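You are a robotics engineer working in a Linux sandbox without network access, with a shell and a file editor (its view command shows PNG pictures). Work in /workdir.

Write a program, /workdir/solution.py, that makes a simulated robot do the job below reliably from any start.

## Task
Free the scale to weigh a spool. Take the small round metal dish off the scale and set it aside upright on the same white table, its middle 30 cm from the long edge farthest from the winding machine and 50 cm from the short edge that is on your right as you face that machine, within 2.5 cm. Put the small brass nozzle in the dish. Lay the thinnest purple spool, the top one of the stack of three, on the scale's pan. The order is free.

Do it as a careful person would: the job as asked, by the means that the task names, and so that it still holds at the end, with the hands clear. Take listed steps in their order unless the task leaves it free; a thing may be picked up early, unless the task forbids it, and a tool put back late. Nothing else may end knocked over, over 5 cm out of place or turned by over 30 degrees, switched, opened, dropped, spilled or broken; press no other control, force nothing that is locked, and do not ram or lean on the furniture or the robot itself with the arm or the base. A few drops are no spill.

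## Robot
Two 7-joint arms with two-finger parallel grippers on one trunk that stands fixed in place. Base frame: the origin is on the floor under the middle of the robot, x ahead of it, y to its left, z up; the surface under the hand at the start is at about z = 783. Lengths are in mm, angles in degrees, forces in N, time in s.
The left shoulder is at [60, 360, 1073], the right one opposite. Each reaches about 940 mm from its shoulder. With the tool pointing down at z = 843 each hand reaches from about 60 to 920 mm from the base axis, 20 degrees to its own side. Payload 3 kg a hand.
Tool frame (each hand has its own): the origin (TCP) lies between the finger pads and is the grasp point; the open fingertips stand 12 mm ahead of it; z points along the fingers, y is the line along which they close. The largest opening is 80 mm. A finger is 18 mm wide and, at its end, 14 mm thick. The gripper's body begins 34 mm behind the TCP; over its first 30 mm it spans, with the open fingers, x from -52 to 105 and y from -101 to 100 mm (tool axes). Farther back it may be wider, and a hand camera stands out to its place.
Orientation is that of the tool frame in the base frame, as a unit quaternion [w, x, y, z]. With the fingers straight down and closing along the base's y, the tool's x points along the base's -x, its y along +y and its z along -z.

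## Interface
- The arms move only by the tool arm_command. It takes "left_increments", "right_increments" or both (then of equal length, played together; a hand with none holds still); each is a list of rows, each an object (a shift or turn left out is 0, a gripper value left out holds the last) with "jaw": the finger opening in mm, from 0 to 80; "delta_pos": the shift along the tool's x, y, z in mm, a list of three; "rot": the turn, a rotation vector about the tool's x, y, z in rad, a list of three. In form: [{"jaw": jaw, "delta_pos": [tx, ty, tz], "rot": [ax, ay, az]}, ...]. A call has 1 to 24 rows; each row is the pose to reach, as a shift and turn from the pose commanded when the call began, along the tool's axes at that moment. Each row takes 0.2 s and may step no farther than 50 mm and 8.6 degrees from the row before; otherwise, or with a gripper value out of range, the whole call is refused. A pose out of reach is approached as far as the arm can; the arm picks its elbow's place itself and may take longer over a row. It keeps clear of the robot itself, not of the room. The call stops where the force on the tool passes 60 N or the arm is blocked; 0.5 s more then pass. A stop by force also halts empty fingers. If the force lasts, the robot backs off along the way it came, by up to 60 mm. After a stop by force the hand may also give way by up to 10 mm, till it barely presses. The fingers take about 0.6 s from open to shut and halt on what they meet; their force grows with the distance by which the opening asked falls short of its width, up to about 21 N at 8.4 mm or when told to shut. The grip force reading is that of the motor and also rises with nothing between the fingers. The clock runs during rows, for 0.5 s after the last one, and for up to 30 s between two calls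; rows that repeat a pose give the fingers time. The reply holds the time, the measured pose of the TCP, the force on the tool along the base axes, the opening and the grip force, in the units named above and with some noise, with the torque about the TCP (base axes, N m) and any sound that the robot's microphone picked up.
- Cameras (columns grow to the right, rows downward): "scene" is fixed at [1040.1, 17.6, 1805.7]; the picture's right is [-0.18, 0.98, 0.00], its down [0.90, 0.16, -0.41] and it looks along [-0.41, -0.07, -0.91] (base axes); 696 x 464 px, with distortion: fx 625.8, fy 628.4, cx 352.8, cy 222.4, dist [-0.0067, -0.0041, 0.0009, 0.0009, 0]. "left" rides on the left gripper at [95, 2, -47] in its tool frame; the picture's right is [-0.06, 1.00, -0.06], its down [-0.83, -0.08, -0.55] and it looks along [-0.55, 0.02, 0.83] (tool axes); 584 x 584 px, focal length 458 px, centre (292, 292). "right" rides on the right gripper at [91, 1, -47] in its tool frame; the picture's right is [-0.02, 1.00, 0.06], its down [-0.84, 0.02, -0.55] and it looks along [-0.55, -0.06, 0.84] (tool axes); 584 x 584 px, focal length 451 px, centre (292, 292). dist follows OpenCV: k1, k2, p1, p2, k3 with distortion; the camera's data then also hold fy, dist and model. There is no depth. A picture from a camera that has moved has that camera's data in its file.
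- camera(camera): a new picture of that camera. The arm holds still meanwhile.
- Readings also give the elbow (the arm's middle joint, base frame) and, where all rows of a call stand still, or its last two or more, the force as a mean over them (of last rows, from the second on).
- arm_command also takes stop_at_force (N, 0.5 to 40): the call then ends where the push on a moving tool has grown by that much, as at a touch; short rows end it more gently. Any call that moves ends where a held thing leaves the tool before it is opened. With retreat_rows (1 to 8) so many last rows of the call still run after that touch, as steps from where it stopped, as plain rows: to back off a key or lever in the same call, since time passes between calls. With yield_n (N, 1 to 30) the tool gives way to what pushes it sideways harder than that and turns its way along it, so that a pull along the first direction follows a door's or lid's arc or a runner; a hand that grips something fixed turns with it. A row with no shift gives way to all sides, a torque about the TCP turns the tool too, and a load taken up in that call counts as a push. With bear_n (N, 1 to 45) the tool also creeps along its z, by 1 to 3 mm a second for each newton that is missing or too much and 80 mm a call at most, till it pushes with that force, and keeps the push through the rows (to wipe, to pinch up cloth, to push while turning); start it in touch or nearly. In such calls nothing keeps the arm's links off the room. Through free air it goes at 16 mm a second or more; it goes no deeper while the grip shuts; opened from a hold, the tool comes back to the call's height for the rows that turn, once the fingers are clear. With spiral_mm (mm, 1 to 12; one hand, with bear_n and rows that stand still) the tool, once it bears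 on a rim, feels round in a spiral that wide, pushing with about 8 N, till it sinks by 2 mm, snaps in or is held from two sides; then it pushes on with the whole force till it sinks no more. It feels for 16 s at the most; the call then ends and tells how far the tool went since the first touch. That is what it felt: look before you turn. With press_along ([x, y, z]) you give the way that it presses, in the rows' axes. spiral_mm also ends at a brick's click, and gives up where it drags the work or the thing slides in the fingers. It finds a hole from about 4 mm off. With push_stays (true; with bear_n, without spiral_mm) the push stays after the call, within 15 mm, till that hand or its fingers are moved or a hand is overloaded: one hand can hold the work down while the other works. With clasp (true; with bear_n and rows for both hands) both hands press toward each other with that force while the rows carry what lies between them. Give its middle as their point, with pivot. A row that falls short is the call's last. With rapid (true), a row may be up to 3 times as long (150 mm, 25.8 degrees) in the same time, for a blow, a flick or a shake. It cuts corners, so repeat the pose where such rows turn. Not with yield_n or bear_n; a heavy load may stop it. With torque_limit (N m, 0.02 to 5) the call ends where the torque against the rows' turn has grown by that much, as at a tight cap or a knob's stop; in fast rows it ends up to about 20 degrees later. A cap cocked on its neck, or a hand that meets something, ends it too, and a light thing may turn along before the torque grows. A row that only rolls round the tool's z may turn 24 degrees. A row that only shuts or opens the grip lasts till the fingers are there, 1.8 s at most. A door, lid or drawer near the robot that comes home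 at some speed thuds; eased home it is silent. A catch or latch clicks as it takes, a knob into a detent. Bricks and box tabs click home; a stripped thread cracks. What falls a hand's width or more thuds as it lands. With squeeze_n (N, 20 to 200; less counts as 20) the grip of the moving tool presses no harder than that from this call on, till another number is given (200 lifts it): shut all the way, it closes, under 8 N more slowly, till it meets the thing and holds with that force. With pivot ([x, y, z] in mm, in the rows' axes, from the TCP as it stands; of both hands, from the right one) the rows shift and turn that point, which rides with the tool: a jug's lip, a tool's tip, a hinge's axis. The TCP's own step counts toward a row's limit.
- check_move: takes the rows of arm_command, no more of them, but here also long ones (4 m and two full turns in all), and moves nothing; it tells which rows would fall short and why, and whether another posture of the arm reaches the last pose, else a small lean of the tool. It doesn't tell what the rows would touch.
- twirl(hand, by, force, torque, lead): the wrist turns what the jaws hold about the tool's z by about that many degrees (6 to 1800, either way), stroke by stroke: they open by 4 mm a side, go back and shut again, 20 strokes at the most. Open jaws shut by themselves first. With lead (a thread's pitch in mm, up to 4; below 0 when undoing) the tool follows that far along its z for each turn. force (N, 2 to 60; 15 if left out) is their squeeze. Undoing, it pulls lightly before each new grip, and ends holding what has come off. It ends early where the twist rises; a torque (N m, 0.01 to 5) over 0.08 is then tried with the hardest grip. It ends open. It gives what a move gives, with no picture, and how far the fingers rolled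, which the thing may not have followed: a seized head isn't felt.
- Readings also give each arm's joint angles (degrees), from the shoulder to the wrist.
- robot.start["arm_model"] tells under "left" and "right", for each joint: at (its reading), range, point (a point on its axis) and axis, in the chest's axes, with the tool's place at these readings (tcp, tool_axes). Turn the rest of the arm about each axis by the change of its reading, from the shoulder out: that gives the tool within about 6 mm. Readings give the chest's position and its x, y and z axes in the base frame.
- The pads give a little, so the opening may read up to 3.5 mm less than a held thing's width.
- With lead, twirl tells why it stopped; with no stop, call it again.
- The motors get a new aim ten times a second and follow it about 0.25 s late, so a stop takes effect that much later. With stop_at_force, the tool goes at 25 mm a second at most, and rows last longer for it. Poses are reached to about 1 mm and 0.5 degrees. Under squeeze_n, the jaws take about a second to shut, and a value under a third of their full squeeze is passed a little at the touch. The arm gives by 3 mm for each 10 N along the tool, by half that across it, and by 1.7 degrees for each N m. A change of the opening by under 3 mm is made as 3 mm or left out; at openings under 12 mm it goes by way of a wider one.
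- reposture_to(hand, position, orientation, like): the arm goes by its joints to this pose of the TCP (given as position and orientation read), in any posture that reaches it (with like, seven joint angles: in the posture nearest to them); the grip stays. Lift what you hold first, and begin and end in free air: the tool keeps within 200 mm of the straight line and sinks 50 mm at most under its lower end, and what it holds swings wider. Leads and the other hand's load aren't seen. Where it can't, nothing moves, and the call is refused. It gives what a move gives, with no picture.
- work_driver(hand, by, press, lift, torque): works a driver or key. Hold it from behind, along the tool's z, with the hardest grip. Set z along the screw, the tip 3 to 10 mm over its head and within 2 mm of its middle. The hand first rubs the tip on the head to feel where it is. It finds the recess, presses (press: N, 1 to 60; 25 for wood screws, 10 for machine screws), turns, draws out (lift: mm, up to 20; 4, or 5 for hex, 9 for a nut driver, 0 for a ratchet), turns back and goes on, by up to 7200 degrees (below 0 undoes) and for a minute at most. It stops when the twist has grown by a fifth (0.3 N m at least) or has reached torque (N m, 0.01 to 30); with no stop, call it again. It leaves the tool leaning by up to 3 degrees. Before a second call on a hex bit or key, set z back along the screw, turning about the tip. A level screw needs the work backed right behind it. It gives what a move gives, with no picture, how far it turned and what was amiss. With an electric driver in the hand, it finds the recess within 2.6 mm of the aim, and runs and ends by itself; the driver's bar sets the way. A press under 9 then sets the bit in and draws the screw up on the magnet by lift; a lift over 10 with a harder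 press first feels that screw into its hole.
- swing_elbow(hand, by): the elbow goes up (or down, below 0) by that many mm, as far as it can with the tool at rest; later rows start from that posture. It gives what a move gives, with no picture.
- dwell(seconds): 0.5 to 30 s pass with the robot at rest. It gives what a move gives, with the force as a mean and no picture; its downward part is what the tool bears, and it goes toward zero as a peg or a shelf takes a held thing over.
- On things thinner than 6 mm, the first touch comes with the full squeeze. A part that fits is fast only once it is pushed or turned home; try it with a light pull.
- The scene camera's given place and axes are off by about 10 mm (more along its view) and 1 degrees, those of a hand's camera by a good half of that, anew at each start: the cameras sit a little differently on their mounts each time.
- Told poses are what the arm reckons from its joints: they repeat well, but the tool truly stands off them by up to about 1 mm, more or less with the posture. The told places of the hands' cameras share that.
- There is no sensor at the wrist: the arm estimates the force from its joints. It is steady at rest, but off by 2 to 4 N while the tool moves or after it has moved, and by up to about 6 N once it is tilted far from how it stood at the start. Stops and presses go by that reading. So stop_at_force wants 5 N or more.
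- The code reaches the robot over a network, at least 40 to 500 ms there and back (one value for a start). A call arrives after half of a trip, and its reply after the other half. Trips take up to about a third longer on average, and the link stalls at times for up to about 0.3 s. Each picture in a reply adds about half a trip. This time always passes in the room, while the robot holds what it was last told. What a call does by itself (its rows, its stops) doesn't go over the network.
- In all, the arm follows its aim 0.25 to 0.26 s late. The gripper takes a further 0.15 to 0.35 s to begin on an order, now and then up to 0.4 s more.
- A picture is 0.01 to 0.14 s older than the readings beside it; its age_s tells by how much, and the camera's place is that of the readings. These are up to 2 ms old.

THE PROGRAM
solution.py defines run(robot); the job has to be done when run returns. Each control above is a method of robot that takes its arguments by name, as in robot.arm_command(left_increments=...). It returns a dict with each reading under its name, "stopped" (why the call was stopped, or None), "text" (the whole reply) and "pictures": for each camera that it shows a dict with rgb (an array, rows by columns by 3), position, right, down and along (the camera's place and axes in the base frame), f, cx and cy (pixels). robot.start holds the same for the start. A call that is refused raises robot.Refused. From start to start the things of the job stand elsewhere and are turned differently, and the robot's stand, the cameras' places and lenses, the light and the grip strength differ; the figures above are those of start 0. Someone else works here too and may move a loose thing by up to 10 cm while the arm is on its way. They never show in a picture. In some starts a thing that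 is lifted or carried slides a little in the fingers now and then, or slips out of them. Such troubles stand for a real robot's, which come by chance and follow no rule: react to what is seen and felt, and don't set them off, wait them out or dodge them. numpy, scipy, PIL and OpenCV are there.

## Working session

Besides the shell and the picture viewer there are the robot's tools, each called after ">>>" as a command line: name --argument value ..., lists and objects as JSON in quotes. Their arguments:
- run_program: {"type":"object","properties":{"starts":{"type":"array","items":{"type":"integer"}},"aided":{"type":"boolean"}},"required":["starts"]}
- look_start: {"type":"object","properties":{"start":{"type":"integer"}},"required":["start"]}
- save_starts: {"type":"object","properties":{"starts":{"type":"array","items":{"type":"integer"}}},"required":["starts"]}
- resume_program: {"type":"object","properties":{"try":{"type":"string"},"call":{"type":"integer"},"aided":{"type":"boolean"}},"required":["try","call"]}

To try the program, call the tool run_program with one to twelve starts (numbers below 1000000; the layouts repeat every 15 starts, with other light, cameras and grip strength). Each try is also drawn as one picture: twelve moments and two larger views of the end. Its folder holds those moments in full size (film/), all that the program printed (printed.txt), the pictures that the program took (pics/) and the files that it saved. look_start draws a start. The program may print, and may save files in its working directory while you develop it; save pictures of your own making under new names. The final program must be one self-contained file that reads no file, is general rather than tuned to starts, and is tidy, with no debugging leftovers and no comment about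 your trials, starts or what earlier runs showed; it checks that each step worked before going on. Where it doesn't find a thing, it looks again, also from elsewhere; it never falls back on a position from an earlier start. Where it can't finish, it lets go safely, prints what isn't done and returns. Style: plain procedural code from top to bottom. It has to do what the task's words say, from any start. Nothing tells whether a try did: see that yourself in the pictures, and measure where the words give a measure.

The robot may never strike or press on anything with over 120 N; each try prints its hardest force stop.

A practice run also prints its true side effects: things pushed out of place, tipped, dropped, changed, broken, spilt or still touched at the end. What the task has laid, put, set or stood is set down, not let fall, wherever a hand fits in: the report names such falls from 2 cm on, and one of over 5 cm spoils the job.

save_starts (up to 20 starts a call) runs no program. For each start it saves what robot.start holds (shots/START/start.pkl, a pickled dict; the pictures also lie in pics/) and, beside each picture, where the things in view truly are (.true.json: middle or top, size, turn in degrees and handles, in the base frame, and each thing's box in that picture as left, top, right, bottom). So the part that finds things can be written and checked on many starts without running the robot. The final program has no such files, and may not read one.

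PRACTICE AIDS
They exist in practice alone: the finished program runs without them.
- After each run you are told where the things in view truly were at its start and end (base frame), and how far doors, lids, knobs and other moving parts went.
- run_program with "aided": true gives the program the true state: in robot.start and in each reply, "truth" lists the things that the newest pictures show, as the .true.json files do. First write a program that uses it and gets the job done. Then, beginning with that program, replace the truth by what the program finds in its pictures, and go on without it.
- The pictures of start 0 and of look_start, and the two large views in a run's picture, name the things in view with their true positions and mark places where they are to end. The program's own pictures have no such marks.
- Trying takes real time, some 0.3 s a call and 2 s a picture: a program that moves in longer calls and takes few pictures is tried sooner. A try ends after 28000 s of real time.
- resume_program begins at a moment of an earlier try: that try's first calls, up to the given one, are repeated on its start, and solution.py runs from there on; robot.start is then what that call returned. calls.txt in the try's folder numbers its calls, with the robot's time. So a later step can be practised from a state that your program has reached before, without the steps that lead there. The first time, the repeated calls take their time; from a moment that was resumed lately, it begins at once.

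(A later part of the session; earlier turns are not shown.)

>>> run_program --starts '[30123,41224,52325,63431,74532,85633,96734,107835,218941,329042,430148,541254]' --aided false

```text
start 30123: the program ran to its end; ended at 191 s after 106 calls; force stops 0; side effects: none; picture: runs/026_start30123/film.png
truly, at the start (base frame, mm): sample pan middle [854.0, 65.0, 894.0], turned -86.0 degrees; weighing table top top [648.0, -32.0, 788.0], turned -91.0 degrees; brass nozzle middle [730.0, -325.0, 805.0], turned -43.0 degrees; filament spool middle [580.0, 61.0, 924.0], turned 148.0 degrees; counting scale pan top [859.0, 102.0, 876.0], turned -14.0 degrees; filament spool middle [579.0, 65.0, 879.0], turned -141.0 degrees; filament spool middle [578.0, 53.0, 821.0], turned -90.0 degrees; counting scale middle [850.0, 67.0, 832.0], turned -14.0 degrees; work order middle [551.0, 375.0, 789.0], its own corners [[438.0, 437.0, 788.0], [456.0, 290.0, 788.0], [664.0, 314.0, 789.0], [647.0, 461.0, 790.0]], 100% lying open; filament spool middle [592.0, -527.0, 821.0], turned -91.0 degrees; cleaning rag middle [501.0, -236.0, 789.0], its own corners [[414.0, -135.0, 789.0], [441.0, -350.0, 789.0], [580.0, -336.0, 789.0], [554.0, -121.0, 789.0]], 100% lying open
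truly, at the end (base frame, mm): sample pan middle [640.0, -177.0, 806.0], turned -85.0 degrees; weighing table top top [648.0, -32.0, 788.0], turned -91.0 degrees; brass nozzle middle [640.0, -177.0, 809.0], turned -43.0 degrees; filament spool middle [858.0, 103.0, 896.0], turned 148.0 degrees; counting scale pan top [859.0, 102.0, 876.0], turned -14.0 degrees; filament spool middle [592.0, -527.0, 821.0], turned -91.0 degrees; work order middle [551.0, 375.0, 789.0], its own corners [[438.0, 437.0, 788.0], [456.0, 290.0, 788.0], [664.0, 314.0, 789.0], [647.0, 461.0, 790.0]], 100% lying open
truly, parts that move: counting scale tare key slides from 0 (shut) to 2 (open) mm: -0 at the start, -0 to -0 on the way, -0 at the end; line fifteen winder clamp lever turns from 0 (shut) to 70 (open) degrees: 0 at the start, 0 to 0 on the way, 0 at the end
Done: the dish set aside at its spot on the table
Done: the top spool laid on the scale's pan
Done: the nozzle put in the dish

start 41224: the program ran to its end; ended at 197 s after 117 calls; force stops 0; side effects: none; picture: runs/026_start41224/film.png
truly, at the start (base frame, mm): sample pan middle [923.0, 81.0, 892.0], turned -171.0 degrees; weighing table top top [671.0, -85.0, 786.0], turned -96.0 degrees; brass nozzle middle [749.0, -472.0, 803.0], turned 164.0 degrees; filament spool middle [588.0, -26.0, 922.0], turned -108.0 degrees; counting scale pan top [857.0, 24.0, 874.0], turned -9.0 degrees; filament spool middle [585.0, -21.0, 877.0], turned 64.0 degrees; filament spool middle [584.0, -7.0, 819.0], turned -115.0 degrees; cleaning rag middle [509.0, -277.0, 787.0], its own corners [[431.0, -169.0, 787.0], [441.0, -387.0, 787.0], [581.0, -383.0, 787.0], [571.0, -166.0, 787.0]], 100%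 lying open; work order middle [606.0, 329.0, 787.0], its own corners [[498.0, 398.0, 787.0], [504.0, 250.0, 787.0], [714.0, 259.0, 787.0], [708.0, 407.0, 788.0]], 100% lying open; counting scale middle [851.0, -12.0, 830.0], turned -9.0 degrees
truly, at the end (base frame, mm): sample pan middle [653.0, -228.0, 804.0], turned -171.0 degrees; weighing table top top [671.0, -85.0, 786.0], turned -96.0 degrees; brass nozzle middle [653.0, -230.0, 807.0], turned 163.0 degrees; filament spool middle [857.0, 24.0, 894.0], turned -108.0 degrees; counting scale pan top [857.0, 24.0, 874.0], turned -9.0 degrees; filament spool middle [578.0, -574.0, 819.0], turned -96.0 degrees
truly, parts that move: counting scale tare key slides from 0 (shut) to 2 (open) mm: -0 at the start, -0 to -0 on the way, -0 at the end; line fifteen winder clamp lever turns from 0 (shut) to 70 (open) degrees: 0 at the start, 0 to 0 on the way, 0 at the end
Done: the dish set aside at its spot on the table
Done: the top spool laid on the scale's pan
Done: the nozzle put in the dish

start 52325: the program ran to its end; ended at 205 s after 107 calls; force stops 0; side effects: none; picture: runs/026_start52325/film.png
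truly, at the start (base frame, mm): sample pan middle [799.0, 237.0, 892.0], turned 24.0 degrees; weighing table top top [635.0, 31.0, 786.0], turned -85.0 degrees; brass nozzle middle [814.0, -410.0, 803.0], turned -54.0 degrees; filament spool middle [561.0, 103.0, 922.0], turned 151.0 degrees; counting scale pan top [818.0, 177.0, 874.0], turned -7.0 degrees; filament spool middle [554.0, 102.0, 877.0], turned 132.0 degrees; work order middle [492.0, 425.0, 786.0], its own corners [[373.0, 472.0, 786.0], [407.0, 328.0, 786.0], [612.0, 377.0, 786.0], [578.0, 521.0, 787.0]], 100% lying open; filament spool middle [543.0, 97.0, 819.0], turned -92.0 degrees; cleaning rag middle [512.0, -189.0, 787.0], its own corners [[414.0, -98.0, 787.0], [465.0, -309.0, 787.0], [602.0, -279.0, 787.0], [551.0, -68.0, 787.0]], 100% lying open
truly, at the end (base frame, mm): sample pan middle [646.0, -114.0, 804.0], turned 20.0 degrees; weighing table top top [635.0, 31.0, 786.0], turned -85.0 degrees; brass nozzle middle [647.0, -114.0, 807.0], turned -38.0 degrees; filament spool middle [817.0, 180.0, 894.0], turned 151.0 degrees; counting scale pan top [818.0, 177.0, 874.0], turned -7.0 degrees; work order middle [492.0, 425.0, 786.0], its own corners [[373.0, 472.0, 786.0], [407.0, 328.0, 786.0], [612.0, 377.0, 786.0], [578.0, 521.0, 787.0]], 100% lying open; filament spool middle [636.0, -467.0, 819.0], turned -85.0 degrees
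truly, parts that move: counting scale tare key slides from 0 (shut) to 2 (open) mm: -0 at the start, -0 to -0 on the way, -0 at the end; line fifteen winder clamp lever turns from 0 (shut) to 70 (open) degrees: 0 at the start, 0 to 0 on the way, 0 at the end
Done: the dish set aside at its spot on the table
Done: the top spool laid on the scale's pan
Done: the nozzle put in the dish

start 63431: the program ran to its end; ended at 236 s after 107 calls; force stops 0; side effects: none; picture: runs/026_start63431/film.png
truly, at the start (base frame, mm): sample pan middle [843.0, -16.0, 890.0], turned 17.0 degrees; weighing table top top [624.0, -88.0, 784.0], turned -95.0 degrees; brass nozzle middle [788.0, -576.0, 801.0], turned 46.0 degrees; filament spool middle [550.0, -12.0, 920.0], turned -174.0 degrees; counting scale pan top [836.0, 38.0, 872.0], turned -18.0 degrees; filament spool middle [553.0, -11.0, 875.0], turned -27.0 degrees; filament spool middle [547.0, -13.0, 817.0], turned -110.0 degrees; cleaning rag middle [463.0, -281.0, 785.0], its own corners [[384.0, -174.0, 785.0], [394.0, -391.0, 785.0], [535.0, -387.0, 785.0], [524.0, -170.0, 785.0]], 100% lying open; counting scale middle [825.0, 4.0, 828.0], turned -18.0 degrees; filament spool middle [533.0, -578.0, 817.0], turned -95.0 degrees
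truly, at the end (base frame, mm): sample pan middle [606.0, -233.0, 802.0], turned 33.0 degrees; weighing table top top [624.0, -88.0, 784.0], turned -95.0 degrees; brass nozzle middle [607.0, -232.0, 805.0], turned 61.0 degrees; filament spool middle [837.0, 37.0, 892.0], turned -174.0 degrees; counting scale pan top [836.0, 38.0, 872.0], turned -18.0 degrees; filament spool middle [533.0, -578.0, 817.0], turned -95.0 degrees; work order middle [558.0, 325.0, 785.0], its own corners [[450.0, 394.0, 785.0], [456.0, 246.0, 785.0], [666.0, 255.0, 785.0], [659.0, 403.0, 786.0]], 100% lying open
truly, parts that move: counting scale tare key slides from 0 (shut) to 2 (open) mm: -0 at the start, -0 to -0 on the way, -0 at the end; line fifteen winder clamp lever turns from 0 (shut) to 70 (open) degrees: 0 at the start, 0 to 0 on the way, 0 at the end; line fifteen winder length dial turns from 0 (shut) to 100 (open) degrees: 100 at the start, 100 to 100 on the way, 100 at the end; line fifteen winder emergency stop knob slides from 0 (shut) to 14 (open) mm: 0 at the start, 0 to 0 on the way, 0 at the end; line fifteen winder reset button slides from 0 (shut) to 4 (open) mm: -0 at the start, -0 to -0 on the way, -0 at the end; line fifteen winder speed dial turns from 0 (shut) to 100 (open) degrees: 50 at the start, 50 to 50 on the way, 50 at the end; line fifteen winder start button slides from 0 (shut) to 4 (open) mm: -0 at the start, -0 to -0 on the way, -0 at the end; line fifteen winder spindle turns from 0 (shut) to 360 (open) degrees: 0 at the start, 0 to 0 on the way, 0 at the end
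Done: the dish set aside at its spot on the table
Done: the top spool laid on the scale's pan
Done: the nozzle put in the dish

start 74532: the program ran to its end; ended at 179 s after 106 calls; force stops 0; side effects: none; picture: runs/026_start74532/film.png
truly, at the start (base frame, mm): sample pan middle [928.0, 160.0, 877.0], turned 169.0 degrees; weighing table top top [663.0, 11.0, 772.0], turned -90.0 degrees; brass nozzle middle [833.0, -259.0, 789.0], turned 106.0 degrees; filament spool middle [582.0, 92.0, 908.0], turned -54.0 degrees; counting scale pan top [867.0, 162.0, 860.0], turned -7.0 degrees; filament spool middle [582.0, 95.0, 863.0], turned -167.0 degrees; cleaning rag middle [521.0, -197.0, 772.0], its own corners [[432.0, -98.0, 772.0], [464.0, -313.0, 772.0], [604.0, -295.0, 772.0], [571.0, -80.0, 772.0]], 100% lying open; filament spool middle [576.0, 88.0, 805.0], turned -86.0 degrees; work order middle [555.0, 416.0, 772.0], its own corners [[441.0, 474.0, 772.0], [462.0, 327.0, 772.0], [670.0, 358.0, 772.0], [649.0, 504.0, 773.0]], 100% lying open; marker pen middle [795.0, -135.0, 781.0], turned 6.0 degrees
truly, at the end (base frame, mm): sample pan middle [660.0, -135.0, 789.0], turned -177.0 degrees; weighing table top top [663.0, 11.0, 772.0], turned -90.0 degrees; brass nozzle middle [660.0, -137.0, 792.0], turned 105.0 degrees; filament spool middle [871.0, 160.0, 880.0], turned -55.0 degrees; counting scale pan top [867.0, 162.0, 860.0], turned -7.0 degrees; filament spool middle [621.0, -485.0, 805.0], turned -90.0 degrees; work order middle [555.0, 416.0, 772.0], its own corners [[441.0, 474.0, 772.0], [462.0, 327.0, 772.0], [670.0, 358.0, 772.0], [649.0, 504.0, 773.0]], 100% lying open
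truly, parts that move: line fifteen winder clamp lever turns from 0 (shut) to 70 (open) degrees: 0 at the start, 0 to 0 on the way, 0 at the end; counting scale tare key slides from 0 (shut) to 2 (open) mm: -0 at the start, -0 to -0 on the way, -0 at the end
Done: the dish set aside at its spot on the table
Done: the top spool laid on the scale's pan
Done: the nozzle put in the dish

start 85633: the program ran to its end; ended at 180 s after 105 calls; force stops 0; side effects: none; picture: runs/026_start85633/film.png
truly, at the start (base frame, mm): sample pan middle [809.0, 240.0, 895.0], turned 104.0 degrees; weighing table top top [662.0, 95.0, 789.0], turned -84.0 degrees; brass nozzle middle [827.0, -268.0, 806.0], turned 147.0 degrees; filament spool middle [582.0, 160.0, 925.0], turned -88.0 degrees; counting scale pan top [844.0, 262.0, 877.0], turned -3.0 degrees; filament spool middle [582.0, 161.0, 880.0], turned -100.0 degrees; cleaning rag middle [543.0, -126.0, 790.0], its own corners [[444.0, -37.0, 790.0], [498.0, -247.0, 790.0], [635.0, -215.0, 790.0], [581.0, -5.0, 790.0]], 100% lying open; filament spool middle [581.0, 173.0, 822.0], turned -78.0 degrees; work order middle [514.0, 487.0, 790.0], its own corners [[394.0, 532.0, 790.0], [430.0, 389.0, 790.0], [634.0, 441.0, 790.0], [597.0, 584.0, 791.0]], 100% lying open; marker pen middle [850.0, -36.0, 798.0], turned 39.0 degrees; filament spool middle [671.0, -403.0, 822.0], turned -84.0 degrees
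truly, at the end (base frame, mm): sample pan middle [672.0, -50.0, 807.0], turned 105.0 degrees; weighing table top top [662.0, 95.0, 789.0], turned -84.0 degrees; brass nozzle middle [672.0, -52.0, 810.0], turned 146.0 degrees; filament spool middle [842.0, 260.0, 897.0], turned -90.0 degrees; counting scale pan top [844.0, 262.0, 877.0], turned -3.0 degrees; work order middle [514.0, 487.0, 790.0], its own corners [[394.0, 532.0, 790.0], [430.0, 389.0, 790.0], [634.0, 441.0, 790.0], [597.0, 584.0, 791.0]], 100% lying open; filament spool middle [671.0, -403.0, 822.0], turned -84.0 degrees
truly, parts that move: counting scale tare key slides from 0 (shut) to 2 (open) mm: -0 at the start, -0 to -0 on the way, -0 at the end; line fifteen winder clamp lever turns from 0 (shut) to 70 (open) degrees: 0 at the start, 0 to 0 on the way, 0 at the end
Done: the dish set aside at its spot on the table
Done: the top spool laid on the scale's pan
Done: the nozzle put in the dish

start 96734: the program ran to its end; ended at 200 s after 107 calls; force stops 0; side effects: none; picture: runs/026_start96734/film.png
truly, at the start (base frame, mm): sample pan middle [875.0, 75.0, 896.0], turned 46.0 degrees; weighing table top top [678.0, -1.0, 790.0], turned -92.0 degrees; brass nozzle middle [850.0, -437.0, 807.0], turned 20.0 degrees; filament spool middle [588.0, 65.0, 926.0], turned 57.0 degrees; counting scale pan top [882.0, 124.0, 878.0], turned -14.0 degrees; filament spool middle [593.0, 67.0, 881.0], turned 174.0 degrees; filament spool middle [604.0, 71.0, 823.0], turned -84.0 degrees; cleaning rag middle [528.0, -203.0, 791.0], its own corners [[443.0, -100.0, 791.0], [467.0, -316.0, 791.0], [607.0, -304.0, 791.0], [583.0, -88.0, 791.0]], 100% lying open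; work order middle [587.0, 408.0, 790.0], its own corners [[475.0, 470.0, 790.0], [490.0, 323.0, 790.0], [699.0, 345.0, 790.0], [683.0, 492.0, 791.0]], 100% lying open; marker pen middle [816.0, -233.0, 799.0], turned -38.0 degrees; filament spool middle [616.0, -495.0, 823.0], turned -92.0 degrees; counting scale middle [873.0, 89.0, 834.0], turned -14.0 degrees
truly, at the end (base frame, mm): sample pan middle [667.0, -147.0, 807.0], turned 77.0 degrees; weighing table top top [678.0, -1.0, 790.0], turned -92.0 degrees; brass nozzle middle [669.0, -148.0, 811.0], turned 20.0 degrees; filament spool middle [883.0, 125.0, 898.0], turned 58.0 degrees; counting scale pan top [882.0, 124.0, 878.0], turned -14.0 degrees; filament spool middle [616.0, -495.0, 823.0], turned -92.0 degrees; work order middle [587.0, 408.0, 790.0], its own corners [[475.0, 470.0, 790.0], [490.0, 323.0, 790.0], [699.0, 345.0, 790.0], [683.0, 492.0, 791.0]], 100% lying open
truly, parts that move: counting scale tare key slides from 0 (shut) to 2 (open) mm: -0 at the start, -0 to -0 on the way, -0 at the end; line fifteen winder clamp lever turns from 0 (shut) to 70 (open) degrees: 0 at the start, 0 to 0 on the way, 0 at the end
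Done: the dish set aside at its spot on the table
Done: the top spool laid on the scale's pan
Done: the nozzle put in the dish

start 107835: the program ran to its end; ended at 183 s after 106 calls; force stops 0; side effects: none; picture: runs/026_start107835/film.png
truly, at the start (base frame, mm): sample pan middle [811.0, 167.0, 889.0], turned 130.0 degrees; weighing table top top [672.0, 60.0, 783.0], turned -88.0 degrees; brass nozzle middle [869.0, -293.0, 800.0], turned 30.0 degrees; filament spool middle [585.0, 140.0, 919.0], turned -22.0 degrees; counting scale pan top [880.0, 203.0, 871.0], turned -13.0 degrees; filament spool middle [585.0, 144.0, 874.0], turned -84.0 degrees; cleaning rag middle [535.0, -152.0, 784.0], its own corners [[444.0, -55.0, 784.0], [482.0, -269.0, 784.0], [620.0, -248.0, 784.0], [583.0, -34.0, 784.0]], 100% lying open; filament spool middle [590.0, 141.0, 816.0], turned -97.0 degrees; work order middle [554.0, 461.0, 783.0], its own corners [[438.0, 517.0, 783.0], [463.0, 371.0, 783.0], [670.0, 406.0, 783.0], [645.0, 552.0, 784.0]], 100% lying open
truly, at the end (base frame, mm): sample pan middle [668.0, -84.0, 801.0], turned 126.0 degrees; weighing table top top [672.0, 60.0, 783.0], turned -88.0 degrees; brass nozzle middle [671.0, -81.0, 804.0], turned 31.0 degrees; filament spool middle [883.0, 203.0, 891.0], turned -22.0 degrees; counting scale pan top [880.0, 203.0, 871.0], turned -13.0 degrees; work order middle [554.0, 461.0, 783.0], its own corners [[438.0, 517.0, 783.0], [463.0, 371.0, 783.0], [670.0, 406.0, 783.0], [645.0, 552.0, 784.0]], 100% lying open; filament spool middle [642.0, -437.0, 816.0], turned -88.0 degrees
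truly, parts that move: counting scale tare key slides from 0 (shut) to 2 (open) mm: -0 at the start, -0 to -0 on the way, -0 at the end; line fifteen winder clamp lever turns from 0 (shut) to 70 (open) degrees: 0 at the start, 0 to 0 on the way, 0 at the end; line fifteen winder spindle turns from 0 (shut) to 360 (open) degrees: 0 at the start, 0 to 0 on the way, 0 at the end
Done: the dish set aside at its spot on the table
Done: the top spool laid on the scale's pan
Done: the nozzle put in the dish

start 218941: the program ran to its end; ended at 215 s after 119 calls; force stops 0; side effects: none; picture: runs/026_start218941/film.png
truly, at the start (base frame, mm): sample pan middle [911.0, 211.0, 880.0], turned 109.0 degrees; weighing table top top [657.0, 18.0, 775.0], turned -91.0 degrees; brass nozzle middle [696.0, -342.0, 792.0], turned -146.0 degrees; filament spool middle [575.0, 95.0, 911.0], turned -4.0 degrees; counting scale pan top [863.0, 158.0, 863.0], turned -11.0 degrees; cleaning rag middle [512.0, -187.0, 775.0], its own corners [[424.0, -87.0, 776.0], [453.0, -303.0, 776.0], [593.0, -287.0, 776.0], [564.0, -72.0, 776.0]], 100% lying open; filament spool middle [573.0, 89.0, 866.0], turned -130.0 degrees; filament spool middle [573.0, 83.0, 808.0], turned -77.0 degrees; work order middle [556.0, 424.0, 775.0], its own corners [[442.0, 484.0, 775.0], [461.0, 337.0, 775.0], [669.0, 365.0, 775.0], [650.0, 511.0, 776.0]], 100% lying open
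truly, at the end (base frame, mm): sample pan middle [653.0, -127.0, 792.0], turned 109.0 degrees; weighing table top top [657.0, 18.0, 775.0], turned -91.0 degrees; brass nozzle middle [649.0, -129.0, 795.0], turned -147.0 degrees; filament spool middle [863.0, 156.0, 883.0], turned -3.0 degrees; counting scale pan top [863.0, 158.0, 863.0], turned -11.0 degrees; filament spool middle [607.0, -477.0, 808.0], turned -91.0 degrees; work order middle [556.0, 424.0, 775.0], its own corners [[442.0, 484.0, 775.0], [461.0, 337.0, 775.0], [669.0, 365.0, 775.0], [650.0, 511.0, 776.0]], 100% lying open
truly, parts that move: counting scale tare key slides from 0 (shut) to 2 (open) mm: -0 at the start, -0 to -0 on the way, -0 at the end; line fifteen winder clamp lever turns from 0 (shut) to 70 (open) degrees: 0 at the start, 0 to 0 on the way, 0 at the end
Done: the dish set aside at its spot on the table
Done: the top spool laid on the scale's pan
Done: the nozzle put in the dish

start 329042: the program ran to its end; ended at 200 s after 108 calls; force stops 0; side effects: none; picture: runs/026_start329042/film.png
truly, at the start (base frame, mm): sample pan middle [804.0, 18.0, 894.0], turned -118.0 degrees; weighing table top top [648.0, -72.0, 789.0], turned -97.0 degrees; brass nozzle middle [780.0, -360.0, 806.0], turned -34.0 degrees; filament spool middle [592.0, 14.0, 925.0], turned -77.0 degrees; counting scale pan top [873.0, 49.0, 877.0], turned -21.0 degrees; filament spool middle [589.0, 14.0, 880.0], turned -143.0 degrees; cleaning rag middle [482.0, -261.0, 789.0], its own corners [[406.0, -152.0, 790.0], [411.0, -369.0, 790.0], [551.0, -369.0, 790.0], [546.0, -152.0, 790.0]], 100% lying open; filament spool middle [583.0, 12.0, 822.0], turned -87.0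 degrees; filament spool middle [544.0, -560.0, 822.0], turned -97.0 degrees
truly, at the end (base frame, mm): sample pan middle [625.0, -216.0, 806.0], turned -116.0 degrees; weighing table top top [648.0, -72.0, 789.0], turned -97.0 degrees; brass nozzle middle [625.0, -217.0, 809.0], turned -32.0 degrees; filament spool middle [876.0, 49.0, 897.0], turned -75.0 degrees; counting scale pan top [873.0, 49.0, 877.0], turned -21.0 degrees; filament spool middle [544.0, -560.0, 822.0], turned -97.0 degrees; work order middle [592.0, 342.0, 789.0], its own corners [[485.0, 414.0, 789.0], [488.0, 266.0, 789.0], [698.0, 270.0, 789.0], [695.0, 418.0, 790.0]], 100% lying open
truly, parts that move: counting scale tare key slides from 0 (shut) to 2 (open) mm: -0 at the start, -0 to -0 on the way, -0 at the end
Done: the dish set aside at its spot on the table
Done: the top spool laid on the scale's pan
Done: the nozzle put in the dish

start 430148: the program ran to its end; ended at 200 s after 107 calls; force stops 0; side effects: none; picture: runs/026_start430148/film.png
truly, at the start (base frame, mm): sample pan middle [772.0, 222.0, 880.0], turned 23.0 degrees; weighing table top top [666.0, 75.0, 775.0], turned -85.0 degrees; brass nozzle middle [872.0, -212.0, 792.0], turned -71.0 degrees; filament spool middle [552.0, 145.0, 911.0], turned -14.0 degrees; counting scale pan top [802.0, 223.0, 863.0], turned 5.0 degrees; filament spool middle [551.0, 153.0, 866.0], turned 102.0 degrees; filament spool middle [550.0, 138.0, 808.0], turned -89.0 degrees; cleaning rag middle [542.0, -144.0, 775.0], its own corners [[445.0, -53.0, 775.0], [494.0, -264.0, 775.0], [632.0, -235.0, 775.0], [582.0, -24.0, 775.0]], 100% lying open; work order middle [526.0, 469.0, 775.0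], its own corners [[407.0, 518.0, 775.0], [440.0, 373.0, 775.0], [645.0, 421.0, 775.0], [612.0, 565.0, 776.0]], 100% lying open
truly, at the end (base frame, mm): sample pan middle [672.0, -72.0, 792.0], turned 23.0 degrees; weighing table top top [666.0, 75.0, 775.0], turned -85.0 degrees; brass nozzle middle [674.0, -72.0, 795.0], turned -70.0 degrees; filament spool middle [806.0, 224.0, 883.0], turned -12.0 degrees; counting scale pan top [802.0, 223.0, 863.0], turned 5.0 degrees; work order middle [526.0, 469.0, 775.0], its own corners [[407.0, 518.0, 775.0], [440.0, 373.0, 775.0], [645.0, 421.0, 775.0], [612.0, 565.0, 776.0]], 100% lying open; filament spool middle [664.0, -423.0, 808.0], turned -85.0 degrees
truly, parts that move: counting scale tare key slides from 0 (shut) to 2 (open) mm: -0 at the start, -0 to -0 on the way, -0 at the end; line fifteen winder spindle turns from 0 (shut) to 360 (open) degrees: 0 at the start, 0 to 0 on the way, 0 at the end
Done: the dish set aside at its spot on the table
Done: the top spool laid on the scale's pan
Done: the nozzle put in the dish

start 541254: the program ran to its end; ended at 187 s after 105 calls; force stops 0; side effects: none; picture: runs/026_start541254/film.png
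truly, at the start (base frame, mm): sample pan middle [839.0, 43.0, 879.0], turned 13.0 degrees; weighing table top top [646.0, -71.0, 773.0], turned -93.0 degrees; brass nozzle middle [769.0, -388.0, 790.0], turned -120.0 degrees; filament spool middle [589.0, -8.0, 909.0], turned 127.0 degrees; counting scale pan top [868.0, 56.0, 861.0], turned -13.0 degrees; filament spool middle [588.0, -4.0, 864.0], turned -129.0 degrees; filament spool middle [587.0, 2.0, 806.0], turned -98.0 degrees; cleaning rag middle [491.0, -269.0, 774.0], its own corners [[409.0, -165.0, 774.0], [426.0, -381.0, 774.0], [566.0, -373.0, 774.0], [548.0, -156.0, 774.0]], 100% lying open; work order middle [565.0, 340.0, 774.0], its own corners [[455.0, 405.0, 774.0], [466.0, 258.0, 774.0], [676.0, 274.0, 774.0], [664.0, 422.0, 775.0]], 100% lying open
truly, at the end (base frame, mm): sample pan middle [634.0, -215.0, 791.0], turned 10.0 degrees; weighing table top top [646.0, -71.0, 773.0], turned -93.0 degrees; brass nozzle middle [631.0, -216.0, 794.0], turned -120.0 degrees; filament spool middle [864.0, 57.0, 881.0], turned 127.0 degrees; counting scale pan top [868.0, 56.0, 861.0], turned -13.0 degrees; filament spool middle [571.0, -563.0, 806.0], turned -93.0 degrees; work order middle [565.0, 340.0, 774.0], its own corners [[455.0, 405.0, 774.0], [466.0, 258.0, 774.0], [676.0, 274.0, 774.0], [664.0, 422.0, 775.0]], 100% lying open
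truly, parts that move: counting scale tare key slides from 0 (shut) to 2 (open) mm: -0 at the start, -0 to -0 on the way, -0 at the end; line fifteen winder clamp lever turns from 0 (shut) to 70 (open) degrees: 0 at the start, 0 to 0 on the way, 0 at the end
Done: the dish set aside at its spot on the table
Done: the top spool laid on the scale's pan
Done: the nozzle put in the dish
```

```bash
cd /workdir && python3 - <<'E'
import glob
from PIL import Image, ImageDraw
def sheet(runs,out):
    rows=[]
    for r in runs:
        fs=sorted(glob.glob('runs/%s/pics/*.png'%r))[15:-6]
        for i in range(0,len(fs),11): rows.append((r,fs[i:i+11]))
    S=175;M=Image.new('RGB',(S*11,S*len(rows)))
    for y,(r,fs) in enumerate(rows):
        for x,f in enumerate(fs):
            im=Image.open(f).convert('RGB').resize((S,S),Image.LANCZOS); ImageDraw.Draw(im).text((2,2),r[9:]+' '+f.split('/')[-1][:5],fill=(255,0,0)); M.paste(im,(x*S,y*S))
    M.save(out)
sheet(['025_start2002','025_start2005','025_start2006'],'/tmp/a.png')
sheet(['025_start2007','026_start41224','026_start218941'],'/tmp/b.png')
E
cmp solution.py runs/026_start541254/solution.py && echo same; cp solution.py final_v3.py
```

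```text
same
```

View /tmp/a.png

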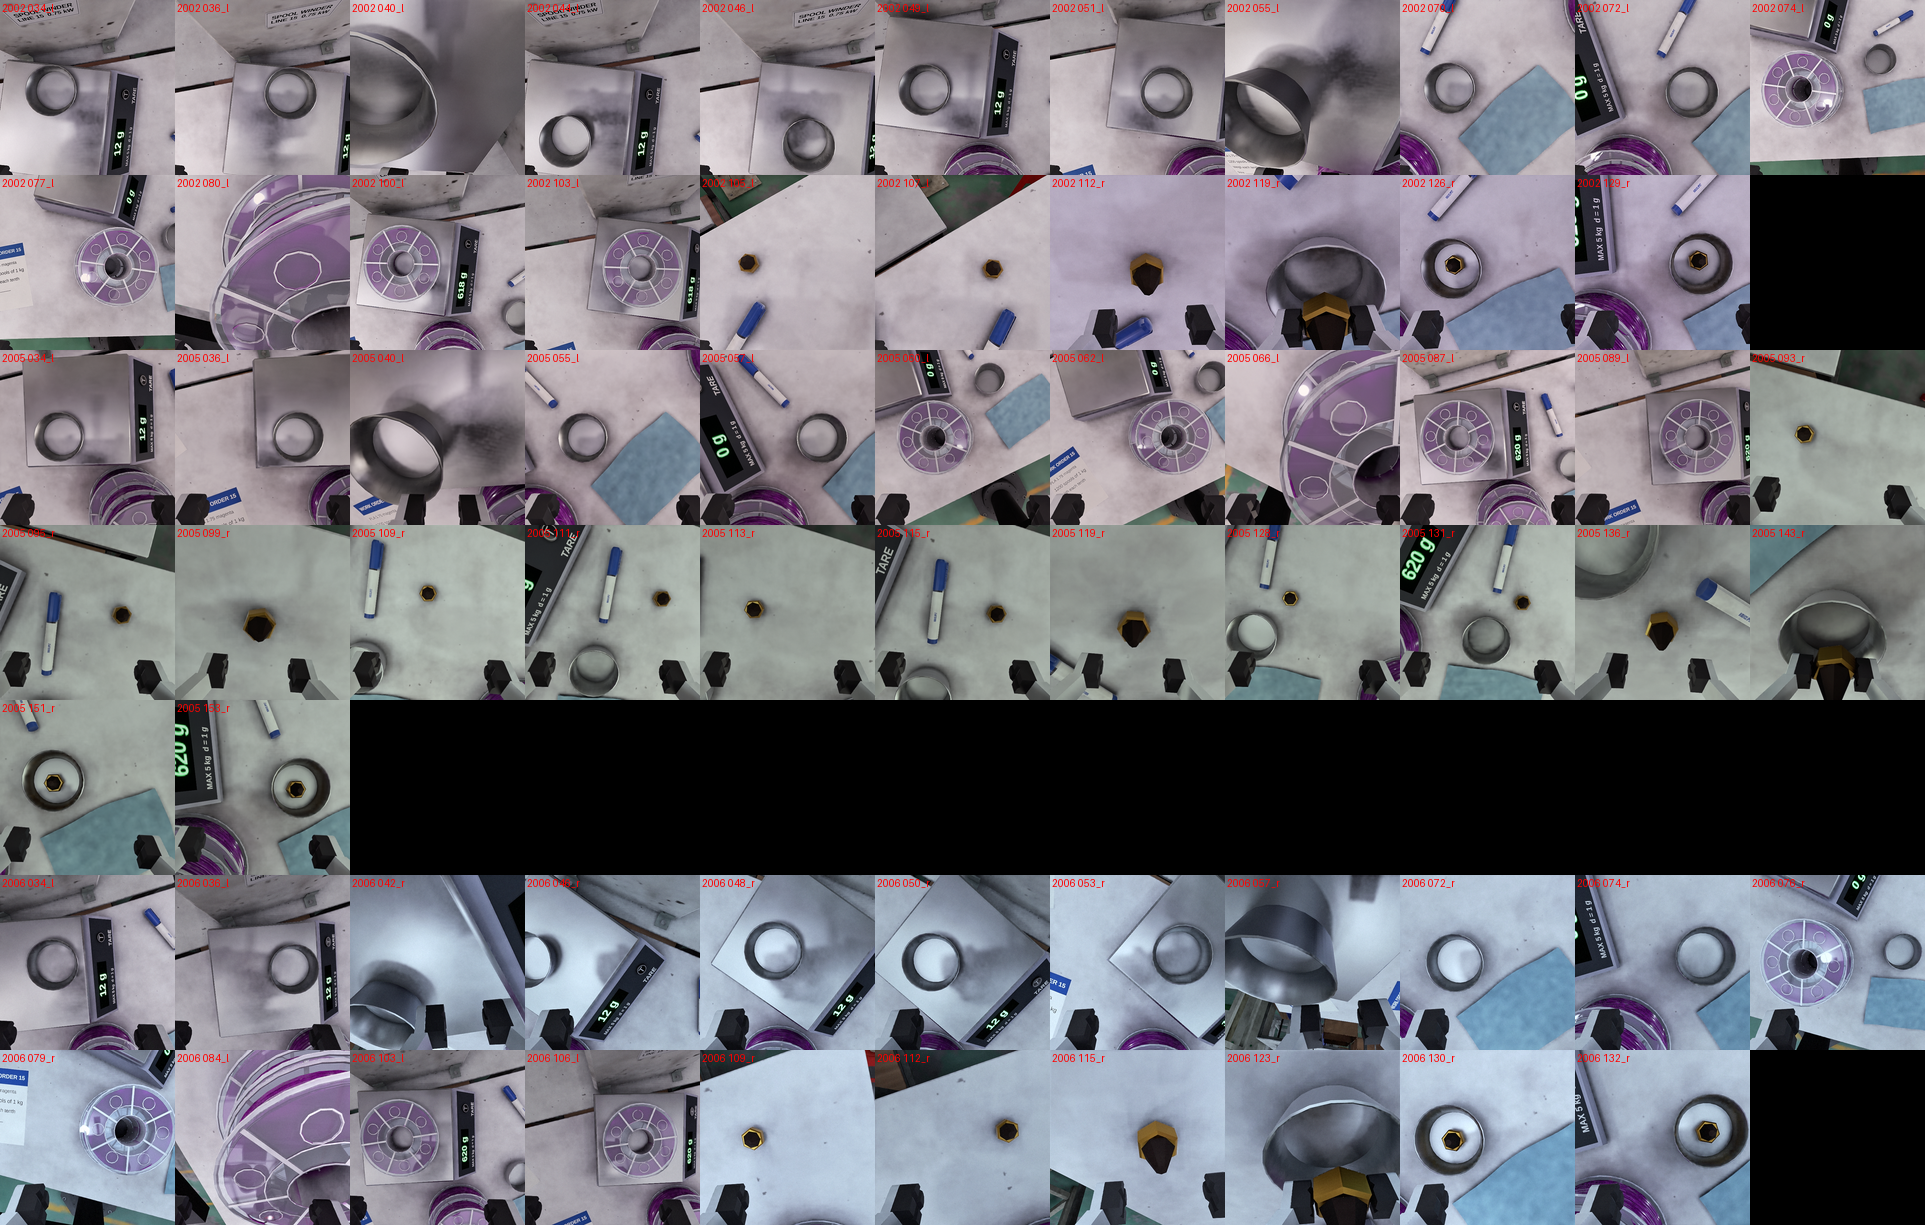

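View /tmp/b.png

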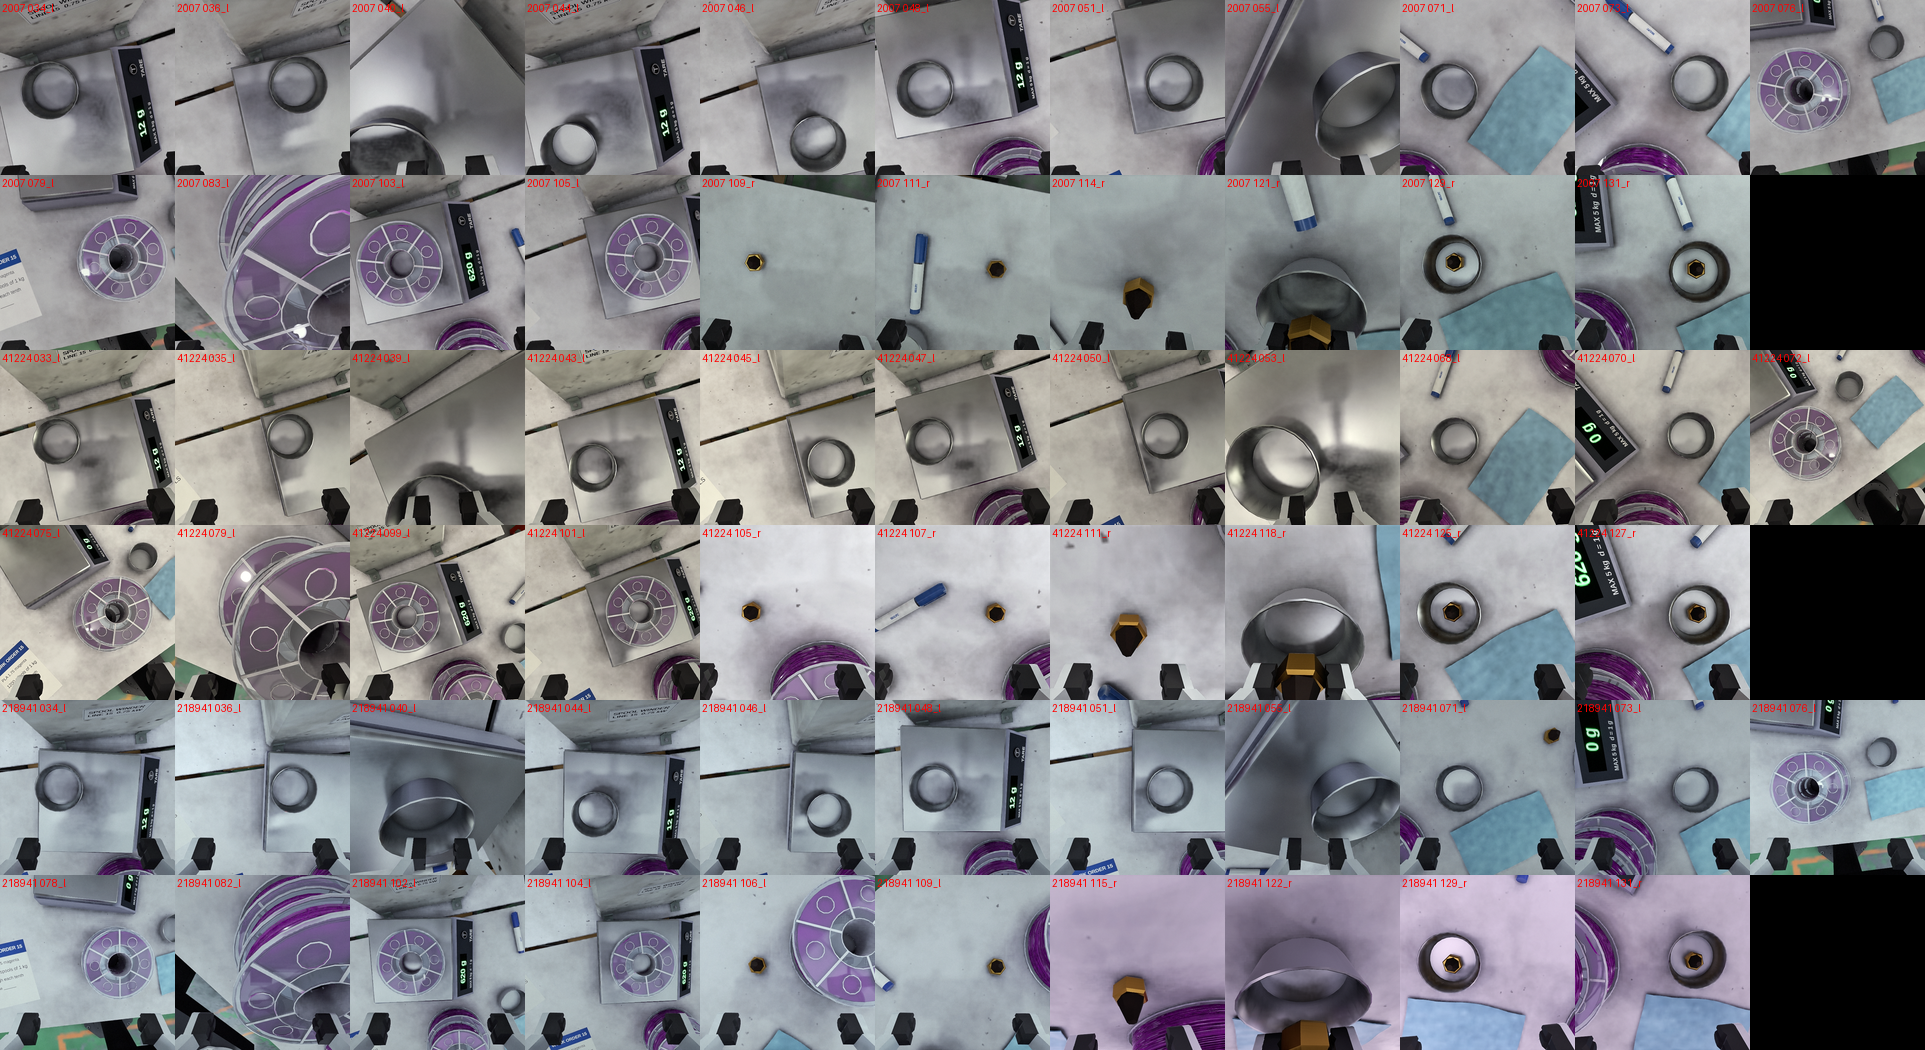

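View /workdir/runs/025_start2005/film.png

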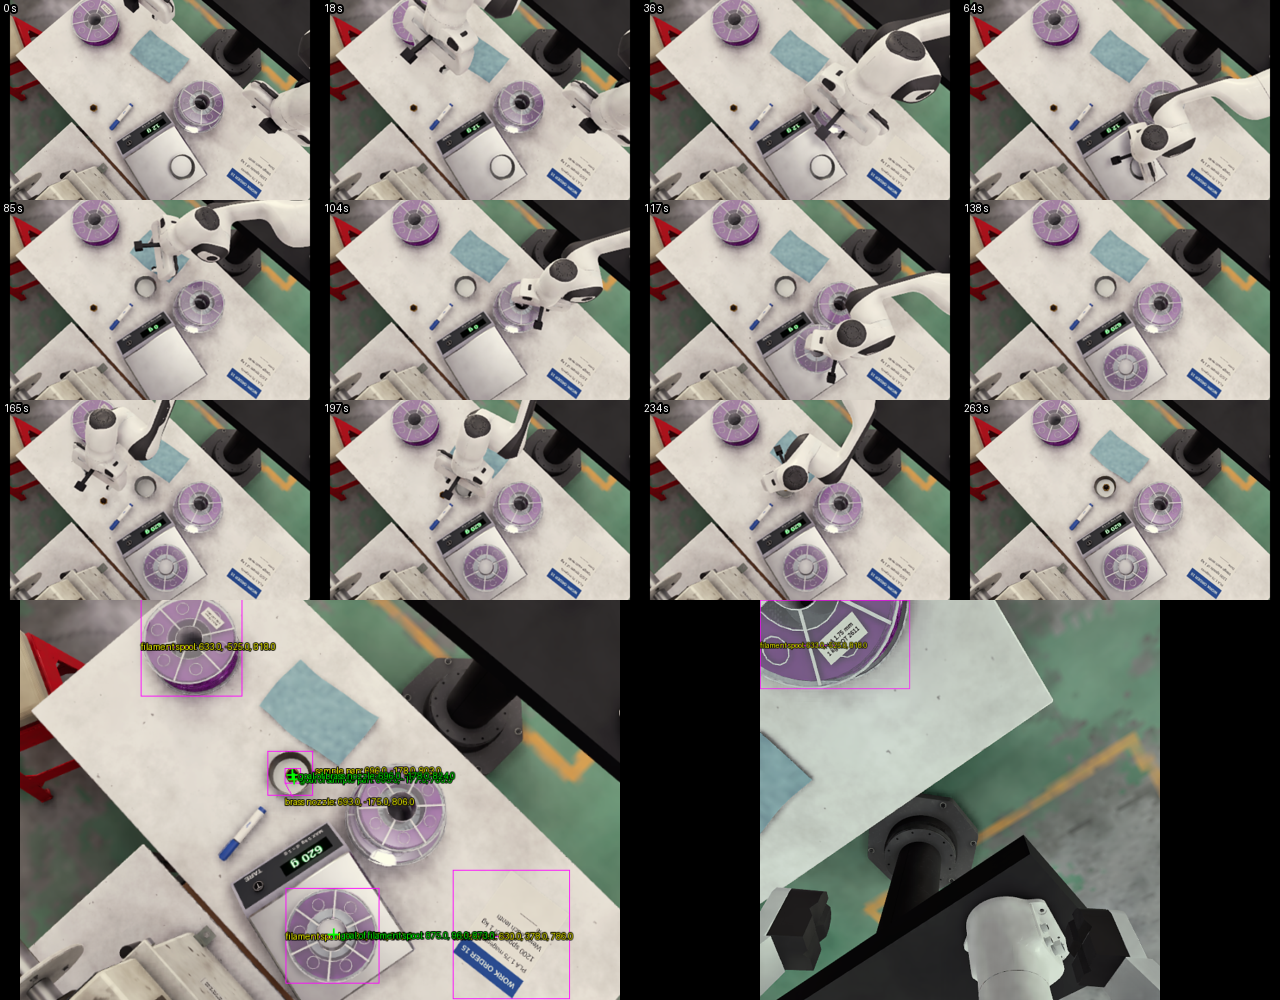

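```bash
cd /workdir && sed -n 76,106p runs/025_start2005/calls.txt | paste - - - ; cat > solution.py <<'E'
def run(robot):
    r = robot.start
    print(r['right_position'], r['right_finger_gap'], r.get('stopped'))
E
```

```text
76 147.2 s arm_command	77 149.4 s arm_command	78 149.7 s camera
79 153.4 s arm_command	80 155.5 s arm_command	81 157.5 s arm_command
82 159.4 s arm_command	83 160.8 s arm_command	84 163.2 s arm_command
85 164.9 s arm_command	86 165.2 s camera	87 166.9 s arm_command
88 167.2 s camera	89 169.9 s arm_command	90 170.2 s camera
91 171.9 s arm_command	92 172.2 s camera	93 176.0 s arm_command
94 178.2 s arm_command	95 178.5 s camera	96 181.9 s arm_command
97 183.5 s arm_command	98 185.5 s arm_command	99 187.9 s arm_command
100 189.3 s arm_command	101 191.7 s arm_command	102 194.6 s arm_command
103 194.9 s camera	104 196.7 s arm_command	105 197.0 s camera
106 202.5 s arm_command		
```

>>> resume_program --try "025_start2005" --call 82

```text
start 2005: the program ran to its end; ended at 160 s after 0 calls; force stops 0; side effects: none; picture: runs/027_start2005/film.png
truly, at the start (base frame, mm): sample pan middle [833.0, 139.0, 891.0], turned 2.0 degrees; weighing table top top [709.0, -33.0, 786.0], turned -94.0 degrees; brass nozzle middle [905.0, -278.0, 802.0], turned -131.0 degrees; filament spool middle [614.0, 36.0, 921.0], turned 98.0 degrees; counting scale pan top [875.0, 96.0, 873.0], turned -14.0 degrees; filament spool middle [610.0, 36.0, 876.0], turned -165.0 degrees; filament spool middle [618.0, 40.0, 818.0], turned -108.0 degrees; cleaning rag middle [553.0, -231.0, 786.0], its own corners [[472.0, -126.0, 786.0], [489.0, -342.0, 786.0], [629.0, -334.0, 786.0], [611.0, -118.0, 786.0]], 100% lying open; work order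 middle [630.0, 378.0, 786.0], its own corners [[520.0, 444.0, 786.0], [531.0, 296.0, 786.0], [740.0, 312.0, 786.0], [729.0, 460.0, 787.0]], 100% lying open; filament spool middle [633.0, -525.0, 818.0], turned -94.0 degrees
truly, at the end (base frame, mm): sample pan middle [694.0, -178.0, 803.0], turned -27.0 degrees; weighing table top top [709.0, -33.0, 786.0], turned -94.0 degrees; brass nozzle middle [856.0, -268.0, 802.0], turned -135.0 degrees; filament spool middle [873.0, 97.0, 893.0], turned 97.0 degrees; counting scale pan top [875.0, 96.0, 873.0], turned -14.0 degrees; marker pen middle [854.0, -169.0, 795.0], turned 4.0 degrees; counting scale tare key middle [906.0, -66.0, 838.0], slid to -0.0 (shut 0.0, open 2.0); cleaning rag middle [553.0, -231.0, 786.0], its own corners [[472.0, -126.0, 786.0], [489.0, -342.0, 786.0], [629.0, -334.0, 786.0], [611.0, -118.0, 786.0]], 100% lying open; counting scale middle [866.0, 61.0, 829.0], turned -14.0 degrees; line fifteen winder clamp lever middle [1108.0, -135.0, 960.0], turned to 0.0 degrees (shut 0.0, open 70.0); filament spool middle [633.0, -525.0, 818.0], turned -94.0 degrees; filament spool middle [618.0, 40.0, 818.0], turned -108.0 degrees; filament spool middle [610.0, 36.0, 876.0], turned -165.0 degrees; work order middle [630.0, 378.0, 786.0], its own corners [[520.0, 444.0, 786.0], [531.0, 296.0, 786.0], [740.0, 312.0, 786.0], [729.0, 460.0, 787.0]], 100% lying open
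truly, parts that move: counting scale tare key slides from 0 (shut) to 2 (open) mm: -0 at the start, -0 to -0 on the way, -0 at the end; line fifteen winder clamp lever turns from 0 (shut) to 70 (open) degrees: 0 at the start, 0 to 0 on the way, 0 at the end; line fifteen winder spindle turns from 0 (shut) to 360 (open) degrees: 0 at the start, 0 to 0 on the way, 0 at the end
[820.1, -237.1, 831.9] 0.0 stopped in row 6 (right hand): the held thing left the tool; the commanded pose is now the measured one
```

>>> resume_program --try "025_start2005" --call 99

```text
start 2005: the program ran to its end; ended at 188 s after 0 calls; force stops 0; side effects: nozzle is still touched; picture: runs/028_start2005/film.png
truly, at the start (base frame, mm): sample pan middle [833.0, 139.0, 891.0], turned 2.0 degrees; weighing table top top [709.0, -33.0, 786.0], turned -94.0 degrees; brass nozzle middle [905.0, -278.0, 802.0], turned -131.0 degrees; filament spool middle [614.0, 36.0, 921.0], turned 98.0 degrees; counting scale pan top [875.0, 96.0, 873.0], turned -14.0 degrees; filament spool middle [610.0, 36.0, 876.0], turned -165.0 degrees; filament spool middle [618.0, 40.0, 818.0], turned -108.0 degrees; cleaning rag middle [553.0, -231.0, 786.0], its own corners [[472.0, -126.0, 786.0], [489.0, -342.0, 786.0], [629.0, -334.0, 786.0], [611.0, -118.0, 786.0]], 100% lying open; work order middle [630.0, 378.0, 786.0], its own corners [[520.0, 444.0, 786.0], [531.0, 296.0, 786.0], [740.0, 312.0, 786.0], [729.0, 460.0, 787.0]], 100% lying open; filament spool middle [633.0, -525.0, 818.0], turned -94.0 degrees
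truly, at the end (base frame, mm): sample pan middle [694.0, -178.0, 803.0], turned -27.0 degrees; weighing table top top [709.0, -33.0, 786.0], turned -94.0 degrees; brass nozzle middle [765.0, -217.0, 849.0], turned -135.0 degrees; filament spool middle [873.0, 97.0, 893.0], turned 97.0 degrees; counting scale pan top [875.0, 96.0, 873.0], turned -14.0 degrees; marker pen middle [854.0, -169.0, 795.0], turned 4.0 degrees; counting scale tare key middle [906.0, -66.0, 838.0], slid to -0.0 (shut 0.0, open 2.0); cleaning rag middle [553.0, -231.0, 786.0], its own corners [[472.0, -126.0, 786.0], [489.0, -342.0, 786.0], [629.0, -334.0, 786.0], [611.0, -118.0, 786.0]], 100% lying open; filament spool middle [610.0, 36.0, 876.0], turned -165.0 degrees; filament spool middle [618.0, 40.0, 818.0], turned -108.0 degrees; counting scale middle [866.0, 61.0, 829.0], turned -14.0 degrees; filament spool middle [633.0, -525.0, 818.0], turned -94.0 degrees; line fifteen winder clamp lever middle [1108.0, -135.0, 960.0], turned to 0.0 degrees (shut 0.0, open 70.0); work order middle [630.0, 378.0, 786.0], its own corners [[520.0, 444.0, 786.0], [531.0, 296.0, 786.0], [740.0, 312.0, 786.0], [729.0, 460.0, 787.0]], 100% lying open
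truly, parts that move: counting scale tare key slides from 0 (shut) to 2 (open) mm: -0 at the start, -0 to -0 on the way, -0 at the end; line fifteen winder clamp lever turns from 0 (shut) to 70 (open) degrees: 0 at the start, 0 to 0 on the way, 0 at the end; line fifteen winder spindle turns from 0 (shut) to 360 (open) degrees: 0 at the start, 0 to 0 on the way, 0 at the end
[763.6, -216.7, 847.5] 31.3 None
```

```bash
cd /workdir && cp final_v3.py solution.py && cmp solution.py runs/026_start541254/solution.py && cmp solution.py runs/025_start2001/solution.py && echo "restored, identical to the tested file" && wc -l solution.py
```

```text
restored, identical to the tested file
1241 solution.py
```

```bash
cd /workdir && cat > solution.py <<'E'
def run(robot):
    r = robot.start
    print(r['right_position'], r['right_finger_gap'], r.get('stopped'))
E
ls runs/025_start2005/pics/*.png | sed 's/.*\///' | sed -n 26,42p | paste -s
```

```text
093_right.png	095_right.png	099_right.png	109_right.png	111_right.png	113_right.png	115_right.png	119_right.png	128_right.png	131_right.png	136_right.png	143_right.png	151_right.png	153_right.png	155_right.png	157_right.png	160_right.png
```

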